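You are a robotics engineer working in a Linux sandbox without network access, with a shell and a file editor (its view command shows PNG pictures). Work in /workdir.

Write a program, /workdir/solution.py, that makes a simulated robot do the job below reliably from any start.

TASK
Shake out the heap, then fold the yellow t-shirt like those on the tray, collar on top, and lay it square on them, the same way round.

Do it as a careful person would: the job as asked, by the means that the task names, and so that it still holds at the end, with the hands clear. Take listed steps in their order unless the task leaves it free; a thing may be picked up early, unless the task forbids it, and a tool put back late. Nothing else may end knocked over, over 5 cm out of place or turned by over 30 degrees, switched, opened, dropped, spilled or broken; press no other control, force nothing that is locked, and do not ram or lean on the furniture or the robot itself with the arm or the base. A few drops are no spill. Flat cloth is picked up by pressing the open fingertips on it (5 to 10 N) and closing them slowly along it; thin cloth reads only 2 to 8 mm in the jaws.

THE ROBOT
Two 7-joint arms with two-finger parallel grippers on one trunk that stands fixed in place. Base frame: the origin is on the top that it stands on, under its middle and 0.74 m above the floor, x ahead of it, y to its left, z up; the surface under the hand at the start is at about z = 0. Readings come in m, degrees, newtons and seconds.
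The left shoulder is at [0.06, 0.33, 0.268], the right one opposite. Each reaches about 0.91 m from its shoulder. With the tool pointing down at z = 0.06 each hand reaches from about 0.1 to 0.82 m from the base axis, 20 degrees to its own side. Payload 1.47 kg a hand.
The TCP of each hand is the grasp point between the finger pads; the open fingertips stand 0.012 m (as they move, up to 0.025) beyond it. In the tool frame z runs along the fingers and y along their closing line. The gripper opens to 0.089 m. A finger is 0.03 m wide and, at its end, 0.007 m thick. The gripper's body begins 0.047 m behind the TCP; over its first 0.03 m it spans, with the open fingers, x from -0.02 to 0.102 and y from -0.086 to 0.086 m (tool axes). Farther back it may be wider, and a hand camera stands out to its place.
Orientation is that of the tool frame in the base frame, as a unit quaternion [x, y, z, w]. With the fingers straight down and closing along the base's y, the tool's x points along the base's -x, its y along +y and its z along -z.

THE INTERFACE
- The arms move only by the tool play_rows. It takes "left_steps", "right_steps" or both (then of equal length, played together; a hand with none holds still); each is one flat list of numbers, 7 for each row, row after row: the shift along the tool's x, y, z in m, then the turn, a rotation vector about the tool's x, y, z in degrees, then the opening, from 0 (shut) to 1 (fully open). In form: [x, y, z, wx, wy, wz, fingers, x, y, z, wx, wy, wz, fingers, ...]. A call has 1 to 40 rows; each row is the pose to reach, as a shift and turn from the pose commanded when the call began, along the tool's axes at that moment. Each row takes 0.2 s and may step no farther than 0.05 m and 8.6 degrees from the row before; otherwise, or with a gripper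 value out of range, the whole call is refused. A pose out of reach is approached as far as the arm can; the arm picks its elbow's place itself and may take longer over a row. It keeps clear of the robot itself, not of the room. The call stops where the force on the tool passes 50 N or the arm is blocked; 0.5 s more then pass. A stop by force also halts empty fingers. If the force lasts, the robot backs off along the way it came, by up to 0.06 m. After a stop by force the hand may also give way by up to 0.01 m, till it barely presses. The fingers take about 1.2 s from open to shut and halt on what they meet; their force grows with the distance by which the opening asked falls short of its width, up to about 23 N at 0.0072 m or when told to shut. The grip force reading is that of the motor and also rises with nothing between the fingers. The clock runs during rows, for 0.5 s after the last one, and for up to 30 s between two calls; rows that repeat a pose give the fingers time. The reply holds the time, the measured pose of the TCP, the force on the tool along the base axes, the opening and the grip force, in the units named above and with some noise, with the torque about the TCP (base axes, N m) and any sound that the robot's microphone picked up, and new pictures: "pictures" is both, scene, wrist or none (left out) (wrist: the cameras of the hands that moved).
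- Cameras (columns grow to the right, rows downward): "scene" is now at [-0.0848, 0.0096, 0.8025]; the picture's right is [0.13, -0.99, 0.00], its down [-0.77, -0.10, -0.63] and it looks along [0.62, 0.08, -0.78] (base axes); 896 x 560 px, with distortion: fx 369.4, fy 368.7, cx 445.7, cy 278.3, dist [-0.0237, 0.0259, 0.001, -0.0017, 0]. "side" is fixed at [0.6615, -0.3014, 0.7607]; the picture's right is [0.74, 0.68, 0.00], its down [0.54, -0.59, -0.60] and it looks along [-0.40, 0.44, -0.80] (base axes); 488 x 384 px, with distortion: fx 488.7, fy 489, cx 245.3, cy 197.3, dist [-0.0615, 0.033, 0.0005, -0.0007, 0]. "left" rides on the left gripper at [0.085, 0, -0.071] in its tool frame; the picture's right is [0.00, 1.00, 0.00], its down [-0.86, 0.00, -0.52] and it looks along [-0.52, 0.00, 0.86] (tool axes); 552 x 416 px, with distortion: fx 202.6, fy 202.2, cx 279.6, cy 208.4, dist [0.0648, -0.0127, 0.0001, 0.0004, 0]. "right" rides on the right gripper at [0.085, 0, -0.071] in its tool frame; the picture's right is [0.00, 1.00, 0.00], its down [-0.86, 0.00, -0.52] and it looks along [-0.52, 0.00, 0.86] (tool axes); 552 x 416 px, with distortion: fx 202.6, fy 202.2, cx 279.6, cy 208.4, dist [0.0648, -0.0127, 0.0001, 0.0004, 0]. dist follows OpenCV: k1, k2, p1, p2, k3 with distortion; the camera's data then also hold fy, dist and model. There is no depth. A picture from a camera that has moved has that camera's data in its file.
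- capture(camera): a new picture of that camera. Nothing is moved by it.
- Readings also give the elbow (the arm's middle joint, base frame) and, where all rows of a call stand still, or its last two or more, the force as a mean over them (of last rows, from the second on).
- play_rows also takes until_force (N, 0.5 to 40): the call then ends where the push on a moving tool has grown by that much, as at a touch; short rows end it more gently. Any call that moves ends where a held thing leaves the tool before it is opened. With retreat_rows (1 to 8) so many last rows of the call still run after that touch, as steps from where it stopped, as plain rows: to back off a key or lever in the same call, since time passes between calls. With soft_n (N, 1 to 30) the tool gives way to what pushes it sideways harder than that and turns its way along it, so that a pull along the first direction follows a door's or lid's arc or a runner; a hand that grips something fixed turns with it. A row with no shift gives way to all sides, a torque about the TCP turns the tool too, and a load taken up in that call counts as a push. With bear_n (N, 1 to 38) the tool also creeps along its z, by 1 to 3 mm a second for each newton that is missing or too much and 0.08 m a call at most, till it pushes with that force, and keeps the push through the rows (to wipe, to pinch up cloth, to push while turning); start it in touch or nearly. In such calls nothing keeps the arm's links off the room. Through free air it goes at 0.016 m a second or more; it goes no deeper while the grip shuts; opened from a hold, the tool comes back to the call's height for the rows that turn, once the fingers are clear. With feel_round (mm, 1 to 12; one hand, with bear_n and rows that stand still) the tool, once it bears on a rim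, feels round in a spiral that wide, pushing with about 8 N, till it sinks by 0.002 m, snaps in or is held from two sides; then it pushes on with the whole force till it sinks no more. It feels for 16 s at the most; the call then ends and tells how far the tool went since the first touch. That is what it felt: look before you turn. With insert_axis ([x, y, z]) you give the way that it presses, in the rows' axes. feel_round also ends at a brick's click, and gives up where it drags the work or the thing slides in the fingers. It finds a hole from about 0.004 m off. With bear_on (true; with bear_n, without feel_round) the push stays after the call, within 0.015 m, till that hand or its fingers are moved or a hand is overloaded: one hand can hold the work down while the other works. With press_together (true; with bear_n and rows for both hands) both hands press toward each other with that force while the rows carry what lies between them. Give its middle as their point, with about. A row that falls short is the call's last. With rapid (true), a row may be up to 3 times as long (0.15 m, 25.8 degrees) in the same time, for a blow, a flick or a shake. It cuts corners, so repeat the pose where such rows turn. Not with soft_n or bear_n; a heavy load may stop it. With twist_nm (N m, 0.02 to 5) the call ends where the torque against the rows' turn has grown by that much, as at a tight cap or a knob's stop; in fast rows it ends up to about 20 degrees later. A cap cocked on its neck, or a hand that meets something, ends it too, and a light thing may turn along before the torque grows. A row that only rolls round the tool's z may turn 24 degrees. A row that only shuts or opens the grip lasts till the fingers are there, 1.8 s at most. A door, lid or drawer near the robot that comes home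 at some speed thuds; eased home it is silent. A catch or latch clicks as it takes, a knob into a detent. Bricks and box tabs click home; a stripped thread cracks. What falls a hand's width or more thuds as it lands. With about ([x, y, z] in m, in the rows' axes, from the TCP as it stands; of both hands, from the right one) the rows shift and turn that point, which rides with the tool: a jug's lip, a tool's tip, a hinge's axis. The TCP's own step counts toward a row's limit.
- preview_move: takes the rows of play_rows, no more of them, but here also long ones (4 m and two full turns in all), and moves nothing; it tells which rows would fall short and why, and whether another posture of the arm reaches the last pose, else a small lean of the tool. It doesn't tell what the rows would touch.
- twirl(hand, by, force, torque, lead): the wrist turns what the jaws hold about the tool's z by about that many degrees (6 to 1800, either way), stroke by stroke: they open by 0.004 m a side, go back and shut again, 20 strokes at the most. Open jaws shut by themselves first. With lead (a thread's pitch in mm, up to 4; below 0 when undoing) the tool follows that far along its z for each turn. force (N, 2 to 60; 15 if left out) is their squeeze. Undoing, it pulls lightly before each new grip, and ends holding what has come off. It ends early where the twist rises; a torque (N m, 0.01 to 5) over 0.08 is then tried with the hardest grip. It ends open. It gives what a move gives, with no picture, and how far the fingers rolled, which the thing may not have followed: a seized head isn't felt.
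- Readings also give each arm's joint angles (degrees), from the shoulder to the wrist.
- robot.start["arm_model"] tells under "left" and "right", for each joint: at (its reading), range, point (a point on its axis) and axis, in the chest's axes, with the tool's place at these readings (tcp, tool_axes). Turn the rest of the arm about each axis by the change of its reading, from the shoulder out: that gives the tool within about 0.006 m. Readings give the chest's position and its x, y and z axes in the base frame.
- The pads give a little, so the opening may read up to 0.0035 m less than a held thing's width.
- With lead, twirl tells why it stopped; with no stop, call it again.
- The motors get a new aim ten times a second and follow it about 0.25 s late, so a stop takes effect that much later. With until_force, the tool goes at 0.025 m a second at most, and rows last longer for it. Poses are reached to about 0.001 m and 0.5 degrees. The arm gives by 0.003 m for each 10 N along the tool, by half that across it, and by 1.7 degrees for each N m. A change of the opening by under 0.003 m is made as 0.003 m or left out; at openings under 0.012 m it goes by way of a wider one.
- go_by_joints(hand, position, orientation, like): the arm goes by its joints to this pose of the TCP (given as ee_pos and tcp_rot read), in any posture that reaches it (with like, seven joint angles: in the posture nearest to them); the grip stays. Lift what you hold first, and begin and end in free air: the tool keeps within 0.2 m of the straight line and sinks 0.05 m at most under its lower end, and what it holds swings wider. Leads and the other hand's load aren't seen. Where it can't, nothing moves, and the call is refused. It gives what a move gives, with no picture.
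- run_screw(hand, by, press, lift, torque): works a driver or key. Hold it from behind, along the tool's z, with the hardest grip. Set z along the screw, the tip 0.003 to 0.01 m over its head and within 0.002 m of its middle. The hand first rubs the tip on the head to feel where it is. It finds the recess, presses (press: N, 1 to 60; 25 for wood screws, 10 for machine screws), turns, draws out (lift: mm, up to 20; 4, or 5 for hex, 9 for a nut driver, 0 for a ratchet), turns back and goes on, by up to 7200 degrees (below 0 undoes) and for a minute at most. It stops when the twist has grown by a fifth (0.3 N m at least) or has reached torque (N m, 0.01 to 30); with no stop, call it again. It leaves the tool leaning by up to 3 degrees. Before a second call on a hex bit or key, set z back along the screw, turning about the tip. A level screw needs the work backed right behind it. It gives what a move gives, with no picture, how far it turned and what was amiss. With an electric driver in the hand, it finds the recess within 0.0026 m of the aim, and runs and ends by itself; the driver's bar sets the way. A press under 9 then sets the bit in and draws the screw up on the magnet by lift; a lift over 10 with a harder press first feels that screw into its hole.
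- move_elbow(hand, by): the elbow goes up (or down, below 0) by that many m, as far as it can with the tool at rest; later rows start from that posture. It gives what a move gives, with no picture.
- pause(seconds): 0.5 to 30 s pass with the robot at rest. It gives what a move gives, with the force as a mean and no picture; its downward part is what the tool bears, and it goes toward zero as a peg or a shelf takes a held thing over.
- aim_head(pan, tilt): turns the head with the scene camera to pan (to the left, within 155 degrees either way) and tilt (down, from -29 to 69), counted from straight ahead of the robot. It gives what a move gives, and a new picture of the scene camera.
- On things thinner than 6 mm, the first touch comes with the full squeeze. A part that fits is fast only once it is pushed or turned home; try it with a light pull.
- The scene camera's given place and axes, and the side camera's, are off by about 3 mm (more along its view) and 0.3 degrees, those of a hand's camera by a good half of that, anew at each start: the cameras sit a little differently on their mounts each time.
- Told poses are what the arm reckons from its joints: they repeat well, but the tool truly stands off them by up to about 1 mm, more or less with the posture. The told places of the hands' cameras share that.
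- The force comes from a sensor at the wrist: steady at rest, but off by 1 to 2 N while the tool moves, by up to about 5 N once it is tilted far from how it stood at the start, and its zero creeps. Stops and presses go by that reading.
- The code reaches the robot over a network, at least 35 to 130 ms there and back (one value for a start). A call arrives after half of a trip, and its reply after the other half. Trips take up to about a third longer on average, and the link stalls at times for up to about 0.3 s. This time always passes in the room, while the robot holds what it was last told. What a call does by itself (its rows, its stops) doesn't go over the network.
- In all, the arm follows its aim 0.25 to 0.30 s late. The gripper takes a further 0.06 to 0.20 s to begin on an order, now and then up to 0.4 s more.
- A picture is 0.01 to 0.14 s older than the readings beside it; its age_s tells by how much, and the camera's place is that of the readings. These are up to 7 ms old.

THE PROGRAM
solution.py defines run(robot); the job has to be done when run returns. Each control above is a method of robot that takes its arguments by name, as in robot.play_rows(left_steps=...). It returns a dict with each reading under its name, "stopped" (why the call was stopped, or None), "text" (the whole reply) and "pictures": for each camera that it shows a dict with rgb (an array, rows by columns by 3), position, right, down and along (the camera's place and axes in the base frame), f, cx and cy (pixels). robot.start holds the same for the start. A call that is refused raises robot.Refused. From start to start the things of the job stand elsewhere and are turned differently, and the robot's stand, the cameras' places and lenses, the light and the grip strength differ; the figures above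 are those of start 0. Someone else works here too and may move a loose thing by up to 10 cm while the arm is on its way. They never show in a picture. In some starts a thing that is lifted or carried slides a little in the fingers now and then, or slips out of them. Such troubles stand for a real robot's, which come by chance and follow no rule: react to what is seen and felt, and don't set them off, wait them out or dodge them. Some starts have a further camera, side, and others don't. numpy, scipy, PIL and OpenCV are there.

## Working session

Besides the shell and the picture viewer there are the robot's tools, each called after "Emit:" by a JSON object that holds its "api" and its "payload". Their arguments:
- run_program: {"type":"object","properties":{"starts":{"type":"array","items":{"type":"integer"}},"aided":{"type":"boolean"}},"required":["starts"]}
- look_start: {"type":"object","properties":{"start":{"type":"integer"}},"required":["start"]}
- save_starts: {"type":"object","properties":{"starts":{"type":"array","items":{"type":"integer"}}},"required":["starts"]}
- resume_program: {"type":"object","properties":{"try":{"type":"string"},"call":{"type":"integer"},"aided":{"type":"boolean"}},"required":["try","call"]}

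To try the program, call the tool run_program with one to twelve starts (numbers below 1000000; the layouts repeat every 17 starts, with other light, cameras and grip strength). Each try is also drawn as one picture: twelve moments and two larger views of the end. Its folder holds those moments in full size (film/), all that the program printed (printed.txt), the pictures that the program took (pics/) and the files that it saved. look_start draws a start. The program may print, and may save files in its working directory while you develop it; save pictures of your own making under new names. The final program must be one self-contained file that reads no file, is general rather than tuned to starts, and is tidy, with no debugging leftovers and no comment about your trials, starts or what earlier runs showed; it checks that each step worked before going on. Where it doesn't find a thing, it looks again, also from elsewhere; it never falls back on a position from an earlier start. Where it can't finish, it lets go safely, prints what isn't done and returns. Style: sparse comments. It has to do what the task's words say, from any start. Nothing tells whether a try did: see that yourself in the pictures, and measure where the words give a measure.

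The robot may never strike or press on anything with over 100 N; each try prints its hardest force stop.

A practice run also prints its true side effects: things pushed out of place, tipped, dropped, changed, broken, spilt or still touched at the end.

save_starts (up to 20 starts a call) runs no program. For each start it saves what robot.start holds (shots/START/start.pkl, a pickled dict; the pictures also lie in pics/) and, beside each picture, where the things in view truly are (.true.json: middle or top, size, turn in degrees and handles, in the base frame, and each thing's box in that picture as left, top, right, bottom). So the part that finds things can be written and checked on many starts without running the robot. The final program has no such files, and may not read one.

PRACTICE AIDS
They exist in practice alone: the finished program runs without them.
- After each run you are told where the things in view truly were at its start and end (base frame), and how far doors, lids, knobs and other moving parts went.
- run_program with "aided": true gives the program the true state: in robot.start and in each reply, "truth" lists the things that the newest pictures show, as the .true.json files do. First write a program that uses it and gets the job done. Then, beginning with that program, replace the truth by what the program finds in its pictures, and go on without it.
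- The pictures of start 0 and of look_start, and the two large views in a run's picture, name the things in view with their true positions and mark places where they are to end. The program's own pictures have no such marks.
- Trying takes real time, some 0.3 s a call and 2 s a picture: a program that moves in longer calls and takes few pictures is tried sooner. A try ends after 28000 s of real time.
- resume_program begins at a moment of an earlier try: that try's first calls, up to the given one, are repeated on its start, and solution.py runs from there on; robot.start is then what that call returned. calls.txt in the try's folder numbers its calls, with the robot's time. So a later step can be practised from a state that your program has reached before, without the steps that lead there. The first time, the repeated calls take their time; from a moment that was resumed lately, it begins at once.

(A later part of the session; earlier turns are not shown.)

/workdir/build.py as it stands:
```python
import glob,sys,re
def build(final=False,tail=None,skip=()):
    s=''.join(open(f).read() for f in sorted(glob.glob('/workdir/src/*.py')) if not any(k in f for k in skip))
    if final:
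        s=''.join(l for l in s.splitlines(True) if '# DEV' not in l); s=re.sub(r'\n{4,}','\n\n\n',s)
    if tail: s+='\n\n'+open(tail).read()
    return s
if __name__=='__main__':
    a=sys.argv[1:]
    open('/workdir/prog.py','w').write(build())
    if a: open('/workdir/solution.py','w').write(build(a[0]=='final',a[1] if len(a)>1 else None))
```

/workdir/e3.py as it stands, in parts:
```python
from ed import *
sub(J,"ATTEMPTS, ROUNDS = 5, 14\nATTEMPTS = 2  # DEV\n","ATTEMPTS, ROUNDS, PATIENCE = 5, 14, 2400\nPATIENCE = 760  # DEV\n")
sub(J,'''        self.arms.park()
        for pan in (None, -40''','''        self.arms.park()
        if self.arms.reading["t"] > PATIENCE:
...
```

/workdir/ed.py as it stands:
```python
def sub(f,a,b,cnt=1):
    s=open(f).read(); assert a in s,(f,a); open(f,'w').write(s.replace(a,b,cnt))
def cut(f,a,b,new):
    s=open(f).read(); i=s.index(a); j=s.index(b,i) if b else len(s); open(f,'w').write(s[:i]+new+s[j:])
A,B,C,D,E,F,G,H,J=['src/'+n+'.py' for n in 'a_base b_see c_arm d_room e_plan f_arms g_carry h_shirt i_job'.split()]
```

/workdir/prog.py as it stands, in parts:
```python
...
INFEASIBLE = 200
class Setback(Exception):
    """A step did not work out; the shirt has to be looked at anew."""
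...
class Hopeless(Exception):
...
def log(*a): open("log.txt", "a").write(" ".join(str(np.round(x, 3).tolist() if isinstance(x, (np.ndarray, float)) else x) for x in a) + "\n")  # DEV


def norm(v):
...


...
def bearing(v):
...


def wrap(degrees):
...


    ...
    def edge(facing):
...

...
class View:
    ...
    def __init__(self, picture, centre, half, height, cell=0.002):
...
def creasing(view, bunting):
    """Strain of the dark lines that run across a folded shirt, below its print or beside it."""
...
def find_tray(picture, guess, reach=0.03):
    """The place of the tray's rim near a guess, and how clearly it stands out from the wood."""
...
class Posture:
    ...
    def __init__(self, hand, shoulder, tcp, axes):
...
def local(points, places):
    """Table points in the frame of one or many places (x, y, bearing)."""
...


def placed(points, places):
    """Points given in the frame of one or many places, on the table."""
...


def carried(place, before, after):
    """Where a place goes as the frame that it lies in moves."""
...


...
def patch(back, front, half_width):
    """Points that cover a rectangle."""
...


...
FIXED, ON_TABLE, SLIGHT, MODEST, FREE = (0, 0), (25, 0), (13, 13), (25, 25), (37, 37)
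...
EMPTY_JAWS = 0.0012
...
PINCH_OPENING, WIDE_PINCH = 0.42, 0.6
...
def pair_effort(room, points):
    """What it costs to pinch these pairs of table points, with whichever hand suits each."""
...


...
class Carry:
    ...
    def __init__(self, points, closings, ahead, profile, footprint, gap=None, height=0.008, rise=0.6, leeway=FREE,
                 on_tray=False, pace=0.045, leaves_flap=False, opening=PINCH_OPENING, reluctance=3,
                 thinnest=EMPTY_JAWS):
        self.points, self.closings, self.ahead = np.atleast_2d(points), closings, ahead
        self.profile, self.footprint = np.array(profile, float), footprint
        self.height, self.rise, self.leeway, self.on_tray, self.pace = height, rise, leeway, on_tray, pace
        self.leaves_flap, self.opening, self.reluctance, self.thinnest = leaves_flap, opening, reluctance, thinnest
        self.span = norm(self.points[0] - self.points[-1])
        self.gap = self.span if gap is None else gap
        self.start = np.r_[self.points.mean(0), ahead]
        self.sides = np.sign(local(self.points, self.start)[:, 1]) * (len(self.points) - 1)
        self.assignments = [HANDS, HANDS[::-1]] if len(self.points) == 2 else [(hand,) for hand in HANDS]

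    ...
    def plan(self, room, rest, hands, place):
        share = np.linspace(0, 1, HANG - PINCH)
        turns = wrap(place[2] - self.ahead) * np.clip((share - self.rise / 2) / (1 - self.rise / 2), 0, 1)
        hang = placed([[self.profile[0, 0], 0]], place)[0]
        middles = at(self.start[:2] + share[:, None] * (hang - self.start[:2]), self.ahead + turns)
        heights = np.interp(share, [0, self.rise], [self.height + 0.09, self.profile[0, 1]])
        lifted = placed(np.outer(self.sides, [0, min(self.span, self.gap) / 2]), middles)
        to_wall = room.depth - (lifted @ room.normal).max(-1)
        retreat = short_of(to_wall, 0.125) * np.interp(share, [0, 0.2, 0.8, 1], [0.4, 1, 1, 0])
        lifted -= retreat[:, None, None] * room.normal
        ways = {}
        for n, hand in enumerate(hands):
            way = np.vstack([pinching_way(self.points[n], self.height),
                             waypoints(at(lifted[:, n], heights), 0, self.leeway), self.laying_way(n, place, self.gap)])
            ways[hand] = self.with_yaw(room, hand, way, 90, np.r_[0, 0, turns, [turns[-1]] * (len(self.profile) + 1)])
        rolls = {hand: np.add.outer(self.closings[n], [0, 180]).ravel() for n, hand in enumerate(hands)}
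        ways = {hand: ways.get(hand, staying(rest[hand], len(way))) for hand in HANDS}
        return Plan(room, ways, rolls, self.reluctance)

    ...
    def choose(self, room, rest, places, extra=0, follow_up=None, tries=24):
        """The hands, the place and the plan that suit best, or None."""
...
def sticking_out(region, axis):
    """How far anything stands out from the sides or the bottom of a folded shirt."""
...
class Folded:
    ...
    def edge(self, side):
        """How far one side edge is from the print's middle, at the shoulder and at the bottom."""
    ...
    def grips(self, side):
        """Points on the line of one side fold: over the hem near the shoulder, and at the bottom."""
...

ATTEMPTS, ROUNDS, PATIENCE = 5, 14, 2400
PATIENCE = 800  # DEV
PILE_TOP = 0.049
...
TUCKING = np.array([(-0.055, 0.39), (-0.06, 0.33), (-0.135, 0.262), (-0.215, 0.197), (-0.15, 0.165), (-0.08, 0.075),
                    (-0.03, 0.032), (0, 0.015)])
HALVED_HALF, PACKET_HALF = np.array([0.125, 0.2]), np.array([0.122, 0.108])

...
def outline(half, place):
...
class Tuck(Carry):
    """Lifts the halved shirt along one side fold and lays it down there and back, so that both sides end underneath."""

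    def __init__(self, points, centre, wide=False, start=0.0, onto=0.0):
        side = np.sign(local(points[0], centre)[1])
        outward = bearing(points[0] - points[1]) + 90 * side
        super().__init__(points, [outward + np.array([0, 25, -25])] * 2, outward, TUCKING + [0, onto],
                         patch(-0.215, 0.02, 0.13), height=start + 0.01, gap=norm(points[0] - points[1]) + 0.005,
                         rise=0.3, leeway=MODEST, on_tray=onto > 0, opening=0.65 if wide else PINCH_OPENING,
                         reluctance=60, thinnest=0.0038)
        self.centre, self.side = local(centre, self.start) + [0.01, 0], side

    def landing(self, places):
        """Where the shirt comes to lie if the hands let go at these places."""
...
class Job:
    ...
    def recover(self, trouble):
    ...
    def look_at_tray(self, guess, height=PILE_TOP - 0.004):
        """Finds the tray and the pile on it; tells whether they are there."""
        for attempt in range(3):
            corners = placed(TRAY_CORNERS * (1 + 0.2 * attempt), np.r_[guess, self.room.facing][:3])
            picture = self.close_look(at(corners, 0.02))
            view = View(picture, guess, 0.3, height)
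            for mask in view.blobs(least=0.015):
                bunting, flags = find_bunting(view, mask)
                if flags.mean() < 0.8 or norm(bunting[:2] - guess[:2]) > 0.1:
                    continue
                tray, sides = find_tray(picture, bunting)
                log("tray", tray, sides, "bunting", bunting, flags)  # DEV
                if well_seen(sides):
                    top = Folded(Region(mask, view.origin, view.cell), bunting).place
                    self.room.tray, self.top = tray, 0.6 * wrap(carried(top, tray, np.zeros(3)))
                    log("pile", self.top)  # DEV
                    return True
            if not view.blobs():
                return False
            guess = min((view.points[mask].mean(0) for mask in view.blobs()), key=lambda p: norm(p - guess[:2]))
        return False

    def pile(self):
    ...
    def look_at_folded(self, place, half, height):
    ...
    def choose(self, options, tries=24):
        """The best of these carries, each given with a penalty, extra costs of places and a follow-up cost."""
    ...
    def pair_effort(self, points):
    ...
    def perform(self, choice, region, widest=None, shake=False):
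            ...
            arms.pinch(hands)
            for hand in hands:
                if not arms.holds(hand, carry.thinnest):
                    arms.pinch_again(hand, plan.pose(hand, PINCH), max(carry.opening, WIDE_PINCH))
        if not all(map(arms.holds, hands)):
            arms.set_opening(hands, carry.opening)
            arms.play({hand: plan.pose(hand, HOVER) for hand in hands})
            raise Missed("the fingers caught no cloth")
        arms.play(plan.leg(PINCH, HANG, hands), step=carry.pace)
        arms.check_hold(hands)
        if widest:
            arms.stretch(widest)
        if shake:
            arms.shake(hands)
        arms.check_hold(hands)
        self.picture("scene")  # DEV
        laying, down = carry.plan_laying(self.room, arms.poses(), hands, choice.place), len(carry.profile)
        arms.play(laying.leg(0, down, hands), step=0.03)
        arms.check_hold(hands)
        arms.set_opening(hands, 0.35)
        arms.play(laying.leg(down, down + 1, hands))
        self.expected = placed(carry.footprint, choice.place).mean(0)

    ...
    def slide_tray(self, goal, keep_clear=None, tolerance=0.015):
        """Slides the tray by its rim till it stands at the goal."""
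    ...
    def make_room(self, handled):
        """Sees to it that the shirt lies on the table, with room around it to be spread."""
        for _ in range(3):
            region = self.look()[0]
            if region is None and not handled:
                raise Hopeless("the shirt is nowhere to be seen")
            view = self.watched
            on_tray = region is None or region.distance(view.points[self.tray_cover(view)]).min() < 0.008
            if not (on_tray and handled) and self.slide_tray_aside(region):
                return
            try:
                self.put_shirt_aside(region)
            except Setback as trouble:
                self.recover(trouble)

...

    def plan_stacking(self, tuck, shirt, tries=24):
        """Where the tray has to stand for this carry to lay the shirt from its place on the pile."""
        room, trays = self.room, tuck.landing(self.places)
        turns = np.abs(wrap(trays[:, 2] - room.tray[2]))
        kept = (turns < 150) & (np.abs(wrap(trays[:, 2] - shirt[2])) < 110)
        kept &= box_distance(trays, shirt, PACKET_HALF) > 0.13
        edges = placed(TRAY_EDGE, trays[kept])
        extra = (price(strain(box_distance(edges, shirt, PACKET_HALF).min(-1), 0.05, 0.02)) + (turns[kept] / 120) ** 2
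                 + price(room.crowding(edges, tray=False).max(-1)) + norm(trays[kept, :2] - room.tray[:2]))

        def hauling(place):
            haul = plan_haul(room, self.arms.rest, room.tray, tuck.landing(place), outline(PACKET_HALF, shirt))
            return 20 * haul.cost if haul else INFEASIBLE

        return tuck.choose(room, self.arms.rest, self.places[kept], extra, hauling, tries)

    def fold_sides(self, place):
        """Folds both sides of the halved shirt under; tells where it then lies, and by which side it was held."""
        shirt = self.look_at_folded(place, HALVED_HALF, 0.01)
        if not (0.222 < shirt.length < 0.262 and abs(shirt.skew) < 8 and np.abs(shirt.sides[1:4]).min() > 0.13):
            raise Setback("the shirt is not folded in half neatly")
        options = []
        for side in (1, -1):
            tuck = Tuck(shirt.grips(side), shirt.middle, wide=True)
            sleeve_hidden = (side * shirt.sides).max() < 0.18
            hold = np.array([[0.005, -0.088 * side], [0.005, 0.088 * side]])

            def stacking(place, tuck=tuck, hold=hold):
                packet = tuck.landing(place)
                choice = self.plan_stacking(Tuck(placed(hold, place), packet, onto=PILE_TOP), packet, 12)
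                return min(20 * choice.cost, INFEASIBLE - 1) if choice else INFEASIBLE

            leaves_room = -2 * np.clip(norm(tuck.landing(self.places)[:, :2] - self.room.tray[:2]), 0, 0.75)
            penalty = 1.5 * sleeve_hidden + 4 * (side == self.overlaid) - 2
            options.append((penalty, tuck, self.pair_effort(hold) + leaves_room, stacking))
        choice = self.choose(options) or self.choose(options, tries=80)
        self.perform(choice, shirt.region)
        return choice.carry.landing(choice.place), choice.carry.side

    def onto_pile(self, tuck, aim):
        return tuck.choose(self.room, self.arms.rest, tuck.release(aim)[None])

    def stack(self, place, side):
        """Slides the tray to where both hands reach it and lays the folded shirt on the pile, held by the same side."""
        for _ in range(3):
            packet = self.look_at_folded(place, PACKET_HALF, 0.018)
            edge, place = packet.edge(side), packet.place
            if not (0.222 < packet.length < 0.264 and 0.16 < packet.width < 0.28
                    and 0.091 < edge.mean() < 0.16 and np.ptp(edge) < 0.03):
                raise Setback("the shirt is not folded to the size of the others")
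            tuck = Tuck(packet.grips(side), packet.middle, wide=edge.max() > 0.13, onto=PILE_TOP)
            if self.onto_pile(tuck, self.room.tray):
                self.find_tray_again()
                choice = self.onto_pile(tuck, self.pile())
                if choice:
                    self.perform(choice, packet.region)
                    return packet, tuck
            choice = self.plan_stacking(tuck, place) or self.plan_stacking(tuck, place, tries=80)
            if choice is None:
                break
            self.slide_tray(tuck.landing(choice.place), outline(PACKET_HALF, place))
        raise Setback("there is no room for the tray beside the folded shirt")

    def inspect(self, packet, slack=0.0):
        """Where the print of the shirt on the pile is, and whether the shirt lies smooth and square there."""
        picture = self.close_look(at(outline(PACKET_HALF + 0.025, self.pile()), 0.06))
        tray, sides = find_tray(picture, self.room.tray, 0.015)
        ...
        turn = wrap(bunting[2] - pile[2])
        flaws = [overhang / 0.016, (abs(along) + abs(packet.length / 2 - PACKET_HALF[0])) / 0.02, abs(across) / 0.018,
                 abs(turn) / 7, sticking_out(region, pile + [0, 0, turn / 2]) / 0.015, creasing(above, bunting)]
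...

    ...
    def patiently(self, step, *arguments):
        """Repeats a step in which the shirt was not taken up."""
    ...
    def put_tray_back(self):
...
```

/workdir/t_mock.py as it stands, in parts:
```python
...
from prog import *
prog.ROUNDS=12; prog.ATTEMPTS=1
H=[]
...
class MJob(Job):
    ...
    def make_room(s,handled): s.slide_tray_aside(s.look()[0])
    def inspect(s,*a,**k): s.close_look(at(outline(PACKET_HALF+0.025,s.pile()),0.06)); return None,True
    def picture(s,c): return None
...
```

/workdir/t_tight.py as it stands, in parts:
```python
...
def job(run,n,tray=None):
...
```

View /workdir/pics/t.png

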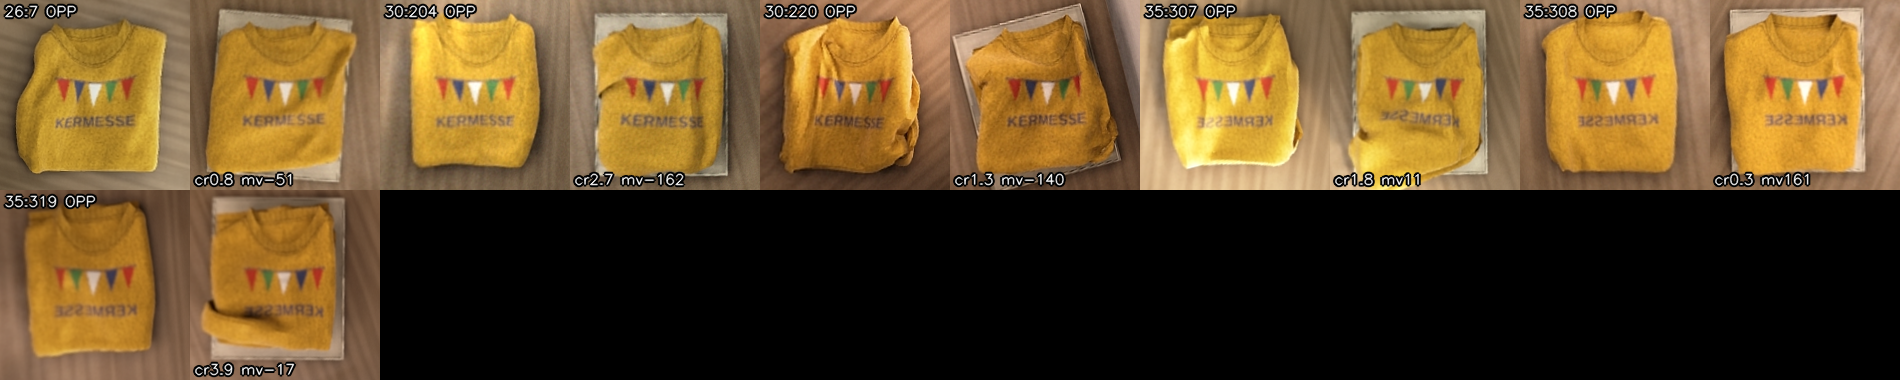

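```bash
cd /workdir && python3 - <<'E'
from ed import *
sub(G,'''opening=PINCH_OPENING, reluctance=3,
                 thinnest=EMPTY_JAWS):''','''opening=PINCH_OPENING, reluctance=3,
                 thinnest=EMPTY_JAWS, straight_up=False):''')
sub(G,'''        self.span = norm(self.points[0] - self.points[-1])
''','''        self.straight_up = straight_up
        self.span = norm(self.points[0] - self.points[-1])
''')
sub(G,'''        turns = wrap(place[2] - self.ahead) * np.clip((share - self.rise / 2) / (1 - self.rise / 2), 0, 1)
''','''        starts = (self.rise, self.rise) if self.straight_up else (0, self.rise / 2)
        moved, swung = (np.interp(share, [start, 1], [0, 1]) for start in starts)
        turns = wrap(place[2] - self.ahead) * swung
''')
sub(G,"self.start[:2] + share[:, None] * (hang","self.start[:2] + moved[:, None] * (hang")
sub(J,"step=carry.pace)","step=carry.pace, linger=0 if shake else 5)")
sub(J,'''HALVED_HALF, PACKET_HALF = ''','''SQUARE, ASKEW = (0,), (0, 25, -25)  # turns of the fingers' closing line; turned ones tend to rumple the fold
TOLERATED = 1.25
HALVED_HALF, PACKET_HALF = ''')
cut(J,"    def __init__(self, points, centre, wide=False","        self.centre, self.side = local",'''    def __init__(self, points, centre, wide=False, start=0.0, onto=0.0, turns=SQUARE):
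        side = np.sign(local(points[0], centre)[1])
        outward = bearing(points[0] - points[1]) + 90 * side
        super().__init__(points, [outward + np.array(turns)] * 2, outward, TUCKING + [0, onto],
                         patch(-0.215, 0.02, 0.13), height=start + 0.01, gap=norm(points[0] - points[1]) + 0.005,
                         rise=0.2, straight_up=True, pace=0.035, leeway=MODEST, on_tray=onto > 0,
                         opening=0.65 if wide else PINCH_OPENING, reluctance=60, thinnest=0.0038)
''')
sub(J,'''                tray, sides = find_tray(picture, bunting)
''','''                tray, sides = max((find_tray(picture, bunting + [0, 0, turn]) for turn in (0, 12, -12)),
                                  key=lambda found: found[1].sum())
''')
sub(J,"def plan_stacking(self, tuck, shirt, tries=24):","def plan_stacking(self, tuck, shirt):")
sub(J,"self.places[kept], extra, hauling, tries)","self.places[kept], extra, hauling, tries=70)")
cut(J,"    def fold_sides(self, place):","    def onto_pile(",'''    def choose_tuck(self, shirt, turns):
        """The side to hold and the place to fold at, such that the shirt can be laid on the pile from there."""
        options = []
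        for side in (1, -1):
            tuck = Tuck(shirt.grips(side), shirt.middle, wide=True, turns=turns)
            sleeve_hidden = (side * shirt.sides).max() < 0.18
            hold = np.array([[0.005, -0.088 * side], [0.005, 0.088 * side]])

            def stacking(place, tuck=tuck, hold=hold):
                packet = tuck.landing(place)
                choice = self.plan_stacking(Tuck(placed(hold, place), packet, onto=PILE_TOP, turns=turns), packet)
                return min(20 * choice.cost, INFEASIBLE - 1) if choice else INFEASIBLE

            leaves_room = -2 * np.clip(norm(tuck.landing(self.places)[:, :2] - self.room.tray[:2]), 0, 0.75)
            penalty = 1.5 * sleeve_hidden + 4 * (side == self.overlaid) - 2
            options.append((penalty, tuck, self.pair_effort(hold) + leaves_room, stacking))
        return self.choose(options, tries=60)

    def fold_sides(self, place):
        """Folds both sides of the halved shirt under; tells where it then lies, and by which side it was held."""
        shirt = self.look_at_folded(place, HALVED_HALF, 0.01)
        if not (0.222 < shirt.length < 0.262 and abs(shirt.skew) < 8 and np.abs(shirt.sides[1:4]).min() > 0.13):
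            raise Setback("the shirt is not folded in half neatly")
        choice = self.choose_tuck(shirt, SQUARE) or self.choose_tuck(shirt, ASKEW)
        self.perform(choice, shirt.region)
        return choice.carry.landing(choice.place), choice.carry.side

''')
sub(J,'''        for _ in range(3):
            packet = self.look_at_folded''','''        for turns in (SQUARE, SQUARE, ASKEW, ASKEW):
            packet = self.look_at_folded''')
sub(J,"wide=edge.max() > 0.13, onto=PILE_TOP)","wide=edge.max() > 0.13, onto=PILE_TOP, turns=turns)")
sub(J,'''            choice = self.plan_stacking(tuck, place) or self.plan_stacking(tuck, place, tries=80)
            if choice is None:
                break
            self.slide_tray(tuck.landing(choice.place), outline(PACKET_HALF, place))
''','''            choice = self.plan_stacking(tuck, place)
            if choice:
                self.slide_tray(tuck.landing(choice.place), outline(PACKET_HALF, place))
''')
sub(J,'''    def inspect(self, packet, slack=0.0):
        """Where the print of the shirt on the pile is, and whether the shirt lies smooth and square there."""''','''    def inspect(self, packet):
        """Where the print of the shirt on the pile is, and the strains of its lying askew and of its being rumpled."""''')
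s=open(J).read(); print(s[s.index("        flaws = ["):])
E
```

```text
        flaws = [overhang / 0.016, (abs(along) + abs(packet.length / 2 - PACKET_HALF[0])) / 0.02, abs(across) / 0.018,
                 abs(turn) / 7, sticking_out(region, pile + [0, 0, turn / 2]) / 0.015, creasing(above, bunting)]
        log("stacked", np.array(flaws))  # DEV
        # Late in the job, folding it anew would risk more than it could gain.
        return bunting, max(flaws) < 1 + slack + 0.5 * (self.arms.reading["t"] / PATIENCE) ** 2

    def square_up(self, packet, tuck):
        """Lays the shirt on the pile anew till it is square on it."""
        for retries in (2, 1, 0):
            bunting, square = self.inspect(packet)
            if square:
                return
            if retries:
                grips = placed(local(tuck.points, packet.bunting), bunting)
                again = Tuck(grips, carried(packet.middle, packet.bunting, bunting), start=PILE_TOP, onto=PILE_TOP)
                with contextlib.suppress(Missed):
                    self.perform(self.onto_pile(again, self.pile()), None)
        raise Setback("the shirt does not lie square on the pile")

    def patiently(self, step, *arguments):
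        """Repeats a step in which the shirt was not taken up."""
        for _ in range(3):
            try:
                return step(*arguments)
            except Missed as trouble:
                self.recover(trouble)
        raise Setback("the folded shirt could not be taken up")

    def work(self):
        self.survey()
        for attempt in range(ATTEMPTS):
            try:
                self.make_room(handled=attempt > 0)
                place, side = self.patiently(self.fold_sides, self.shake_out_and_halve())
                packet, tuck = self.patiently(self.stack, place, side)
                self.square_up(packet, tuck)
                self.put_tray_back()
                if self.inspect(packet, slack=0.3)[1]:
                    return
            except Setback as trouble:
                self.recover(trouble)
            self.expected = None
        raise Hopeless("the shirt is not folded neatly on the pile")

    def put_tray_back(self):
        try:
            if self.stands and not is_near(self.room.tray, self.stands[0], 0.025, 12):
                self.slide_tray(self.stands[0])
        except Setback:
            raise Hopeless("the tray is not back in its place")


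def run(robot):
    try:
        job = Job(robot)
    except Hopeless as reason:
        print("Not done:", reason)
        return
    for step in (job.work, job.put_tray_back, job.arms.park):
        try:
            step()
        except (Hopeless, Setback) as reason:
            print("Not done:", reason)
            log("NOT DONE", str(reason))  # DEV
            job.arms.withdraw()
    job.picture("scene")  # DEV
```

```bash
cd /workdir && python3 - <<'E'
from ed import *
cut(J,"        flaws = [overhang","    def patiently(",'''        askew = max(overhang / 0.016, (abs(along) + abs(packet.length / 2 - PACKET_HALF[0])) / 0.02,
                    abs(across) / 0.018, abs(turn) / 7)
        rumpled = max(sticking_out(region, pile + [0, 0, turn / 2]) / 0.015, creasing(above, bunting))
        log("stacked", np.array([overhang / 0.016, along / 0.02, across / 0.018, turn / 7, sticking_out(region, pile + [0, 0, turn / 2]) / 0.015, creasing(above, bunting)]))  # DEV
        return bunting, askew, rumpled

    def square_up(self, packet, tuck):
        """Lays the shirt on the pile anew, shaking out any crease, till it is square on it."""
        for retries in (2, 1, 0):
            bunting, askew, rumpled = self.inspect(packet)
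            flaw = max(askew, rumpled)
            again = Tuck(placed(local(tuck.points, packet.bunting), bunting),
                         carried(packet.middle, packet.bunting, bunting), start=PILE_TOP, onto=PILE_TOP,
                         turns=ASKEW if flaw > TOLERATED else SQUARE)
            choice = self.onto_pile(again, self.pile()) if retries and flaw > 1 else None
            if choice is None:
                break
            with contextlib.suppress(Missed):
                self.perform(choice, None, shake=rumpled > 1)
        if flaw > TOLERATED:
            raise Setback("the shirt does not lie smooth and square on the pile")

''')
sub(J,'''                self.square_up(packet, tuck)
                self.put_tray_back()
                if self.inspect(packet, slack=0.3)[1]:
                    return
            except Setback as trouble:
                self.recover(trouble)
            self.expected = None
''','''                self.square_up(packet, tuck)
                if QUICK: return  # DEV
                self.put_tray_back()
                if max(self.inspect(packet)[1:]) < TOLERATED + 0.15:
                    return
            except Setback as trouble:
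                self.recover(trouble)
            self.expected = None
            if self.arms.reading["t"] > PATIENCE - SHAKING_TIME:
                break
''')
sub(J,"ATTEMPTS, ROUNDS, PATIENCE = 5, 14, 2400\n","ATTEMPTS, ROUNDS = 5, 14\nPATIENCE, SHAKING_TIME = 1400, 400  # s\n")
sub(J,"PATIENCE = 800  # DEV","PATIENCE, QUICK = 450, True  # DEV")
sub(J,'''        self.picture("scene")  # DEV
        laying''','''        laying''')
sub(J,'''    for step in (job.work, job.put_tray_back, job.arms.park):
''','''    for step in (job.work, job.put_tray_back, job.arms.park):
        if QUICK and step == job.put_tray_back: continue  # DEV
''')
sub('t_mock.py',"return None,True","return np.zeros(3),0,0")
sub('t_mock.py',"prog.ROUNDS=12;","prog.QUICK=False; prog.PATIENCE=1400; prog.ROUNDS=12;")
E
python3 build.py; (python3 t_tight.py 037:1002:118 037:1011:99,340 > /tmp/a.txt 2>&1 &  python3 t_tight.py 037:1011:555,729 037:1009:88 > /tmp/b.txt 2>&1; wait); cat /tmp/a.txt /tmp/b.txt
```

```text
1002 facing 0.5 depth 0.518 tray [-0.06 -0.55 11.15]
   118 [2.9000e-01 2.0000e-02 1.5038e+02] side+1 cost7.1 plan20 land[ 2.200e-01  1.400e-01 -2.245e+02] l cl0 pin(0, 0) rel(12, 0) r cl0 pin(12, 0) rel(12, 0) 28s
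1011 facing 0.5 depth 0.53 tray [-0.05 -0.62 -2.9 ]
   99 [  0.28   0.   149.22] side+1 cost7.0 plan28 land[ 2.400e-01  1.100e-01 -2.095e+02] l cl0 pin(0, 0) rel(12, 0) r cl0 pin(12, 0) rel(21, -12) 12s
   340 [ 2.7000e-01 -1.0000e-02  1.5812e+02] side+1 cost6.9 plan22 land[ 2.500e-01  1.000e-01 -2.095e+02] l cl0 pin(0, 0) rel(12, 0) r cl0 pin(12, 0) rel(21, -12) 18s
1011 facing 0.5 depth 0.53 tray [-0.05 -0.62 -2.9 ]
   555 [2.9000e-01 1.0000e-02 1.4926e+02] side+1 cost6.7 plan21 land[ 2.400e-01  1.100e-01 -2.095e+02] l cl0 pin(0, 0) rel(12, 0) r cl0 pin(12, 0) rel(21, -12) 12s
   729 [  0.28   0.   150.19] side+1 cost6.8 plan23 land[ 2.500e-01  1.000e-01 -2.095e+02] l cl0 pin(0, 0) rel(12, 0) r cl0 pin(12, 0) rel(21, -12) 16s
1009 facing 45.25 depth 0.534 tray [ 0.35 -0.41 33.91]
   88 [ 3.4000e-01 -7.0000e-02  2.9978e+02] side+1 cost0.3 plan16 land[  0.34   0.07 -44.75] r cl0 pin(-12, 0) rel(-12, 0) l cl0 pin(0, 0) rel(-8, 8) 5s
```

```bash
cd /workdir && ls && wc -l src/*.py && cat build.py
```

```text
__pycache__
all.py
arch.py
big.py
build.py
crease.py
e1.py
e2.py
e3.py
e4.py
e5.py
e6.py
e7.py
e8.py
e9.py
ed.py
exp.py
fl.py
gaps.py
geo.py
hands.py
hauls.py
kin.py
land.py
last.py
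late.py
lib.py
looks.py
m1.txt
m2.txt
mont.py
off.py
pick.py
pics
prog.py
queue.json
results.txt
room.py
runs
shots
show.py
solution.py
src
src_021
src_023
src_025
src_026
src_027
src_030
src_035
src_036
src_037
start0
summ.py
t1.py
t2.py
t3.py
t4.py
t5.py
t_arm.py
t_bad.py
t_col.py
t_crease.py
t_crease2.py
t_crease3.py
t_ctl.py
t_decide.py
t_fit.py
t_haul.py
t_haul2.py
t_hid.py
t_ims.py
t_mock.py
t_neat.py
t_neat2.py
t_scan.py
t_scan2.py
t_scan3.py
t_tight.py
t_waist.py
t_wall.py
tail.py
tail_flat.py
tail_pinch.py
top.py
tucks.py
tw.py
un.py
unused.py
view.py
widths.py
wrapl.py
zoom.py
   77 src/a_base.py
  154 src/b_see.py
   69 src/c_arm.py
  146 src/d_room.py
  186 src/e_plan.py
  234 src/f_arms.py
  218 src/g_carry.py
  214 src/h_shirt.py
  663 src/i_job.py
 1961 total
import glob,sys,re
def build(final=False,tail=None,skip=()):
    s=''.join(open(f).read() for f in sorted(glob.glob('/workdir/src/*.py')) if not any(k in f for k in skip))
    if final:
        s=''.join(l for l in s.splitlines(True) if '# DEV' not in l); s=re.sub(r'\n{4,}','\n\n\n',s)
    if tail: s+='\n\n'+open(tail).read()
    return s
if __name__=='__main__':
    a=sys.argv[1:]
    open('/workdir/prog.py','w').write(build())
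    if a: open('/workdir/solution.py','w').write(build(a[0]=='final',a[1] if len(a)>1 else None))
```

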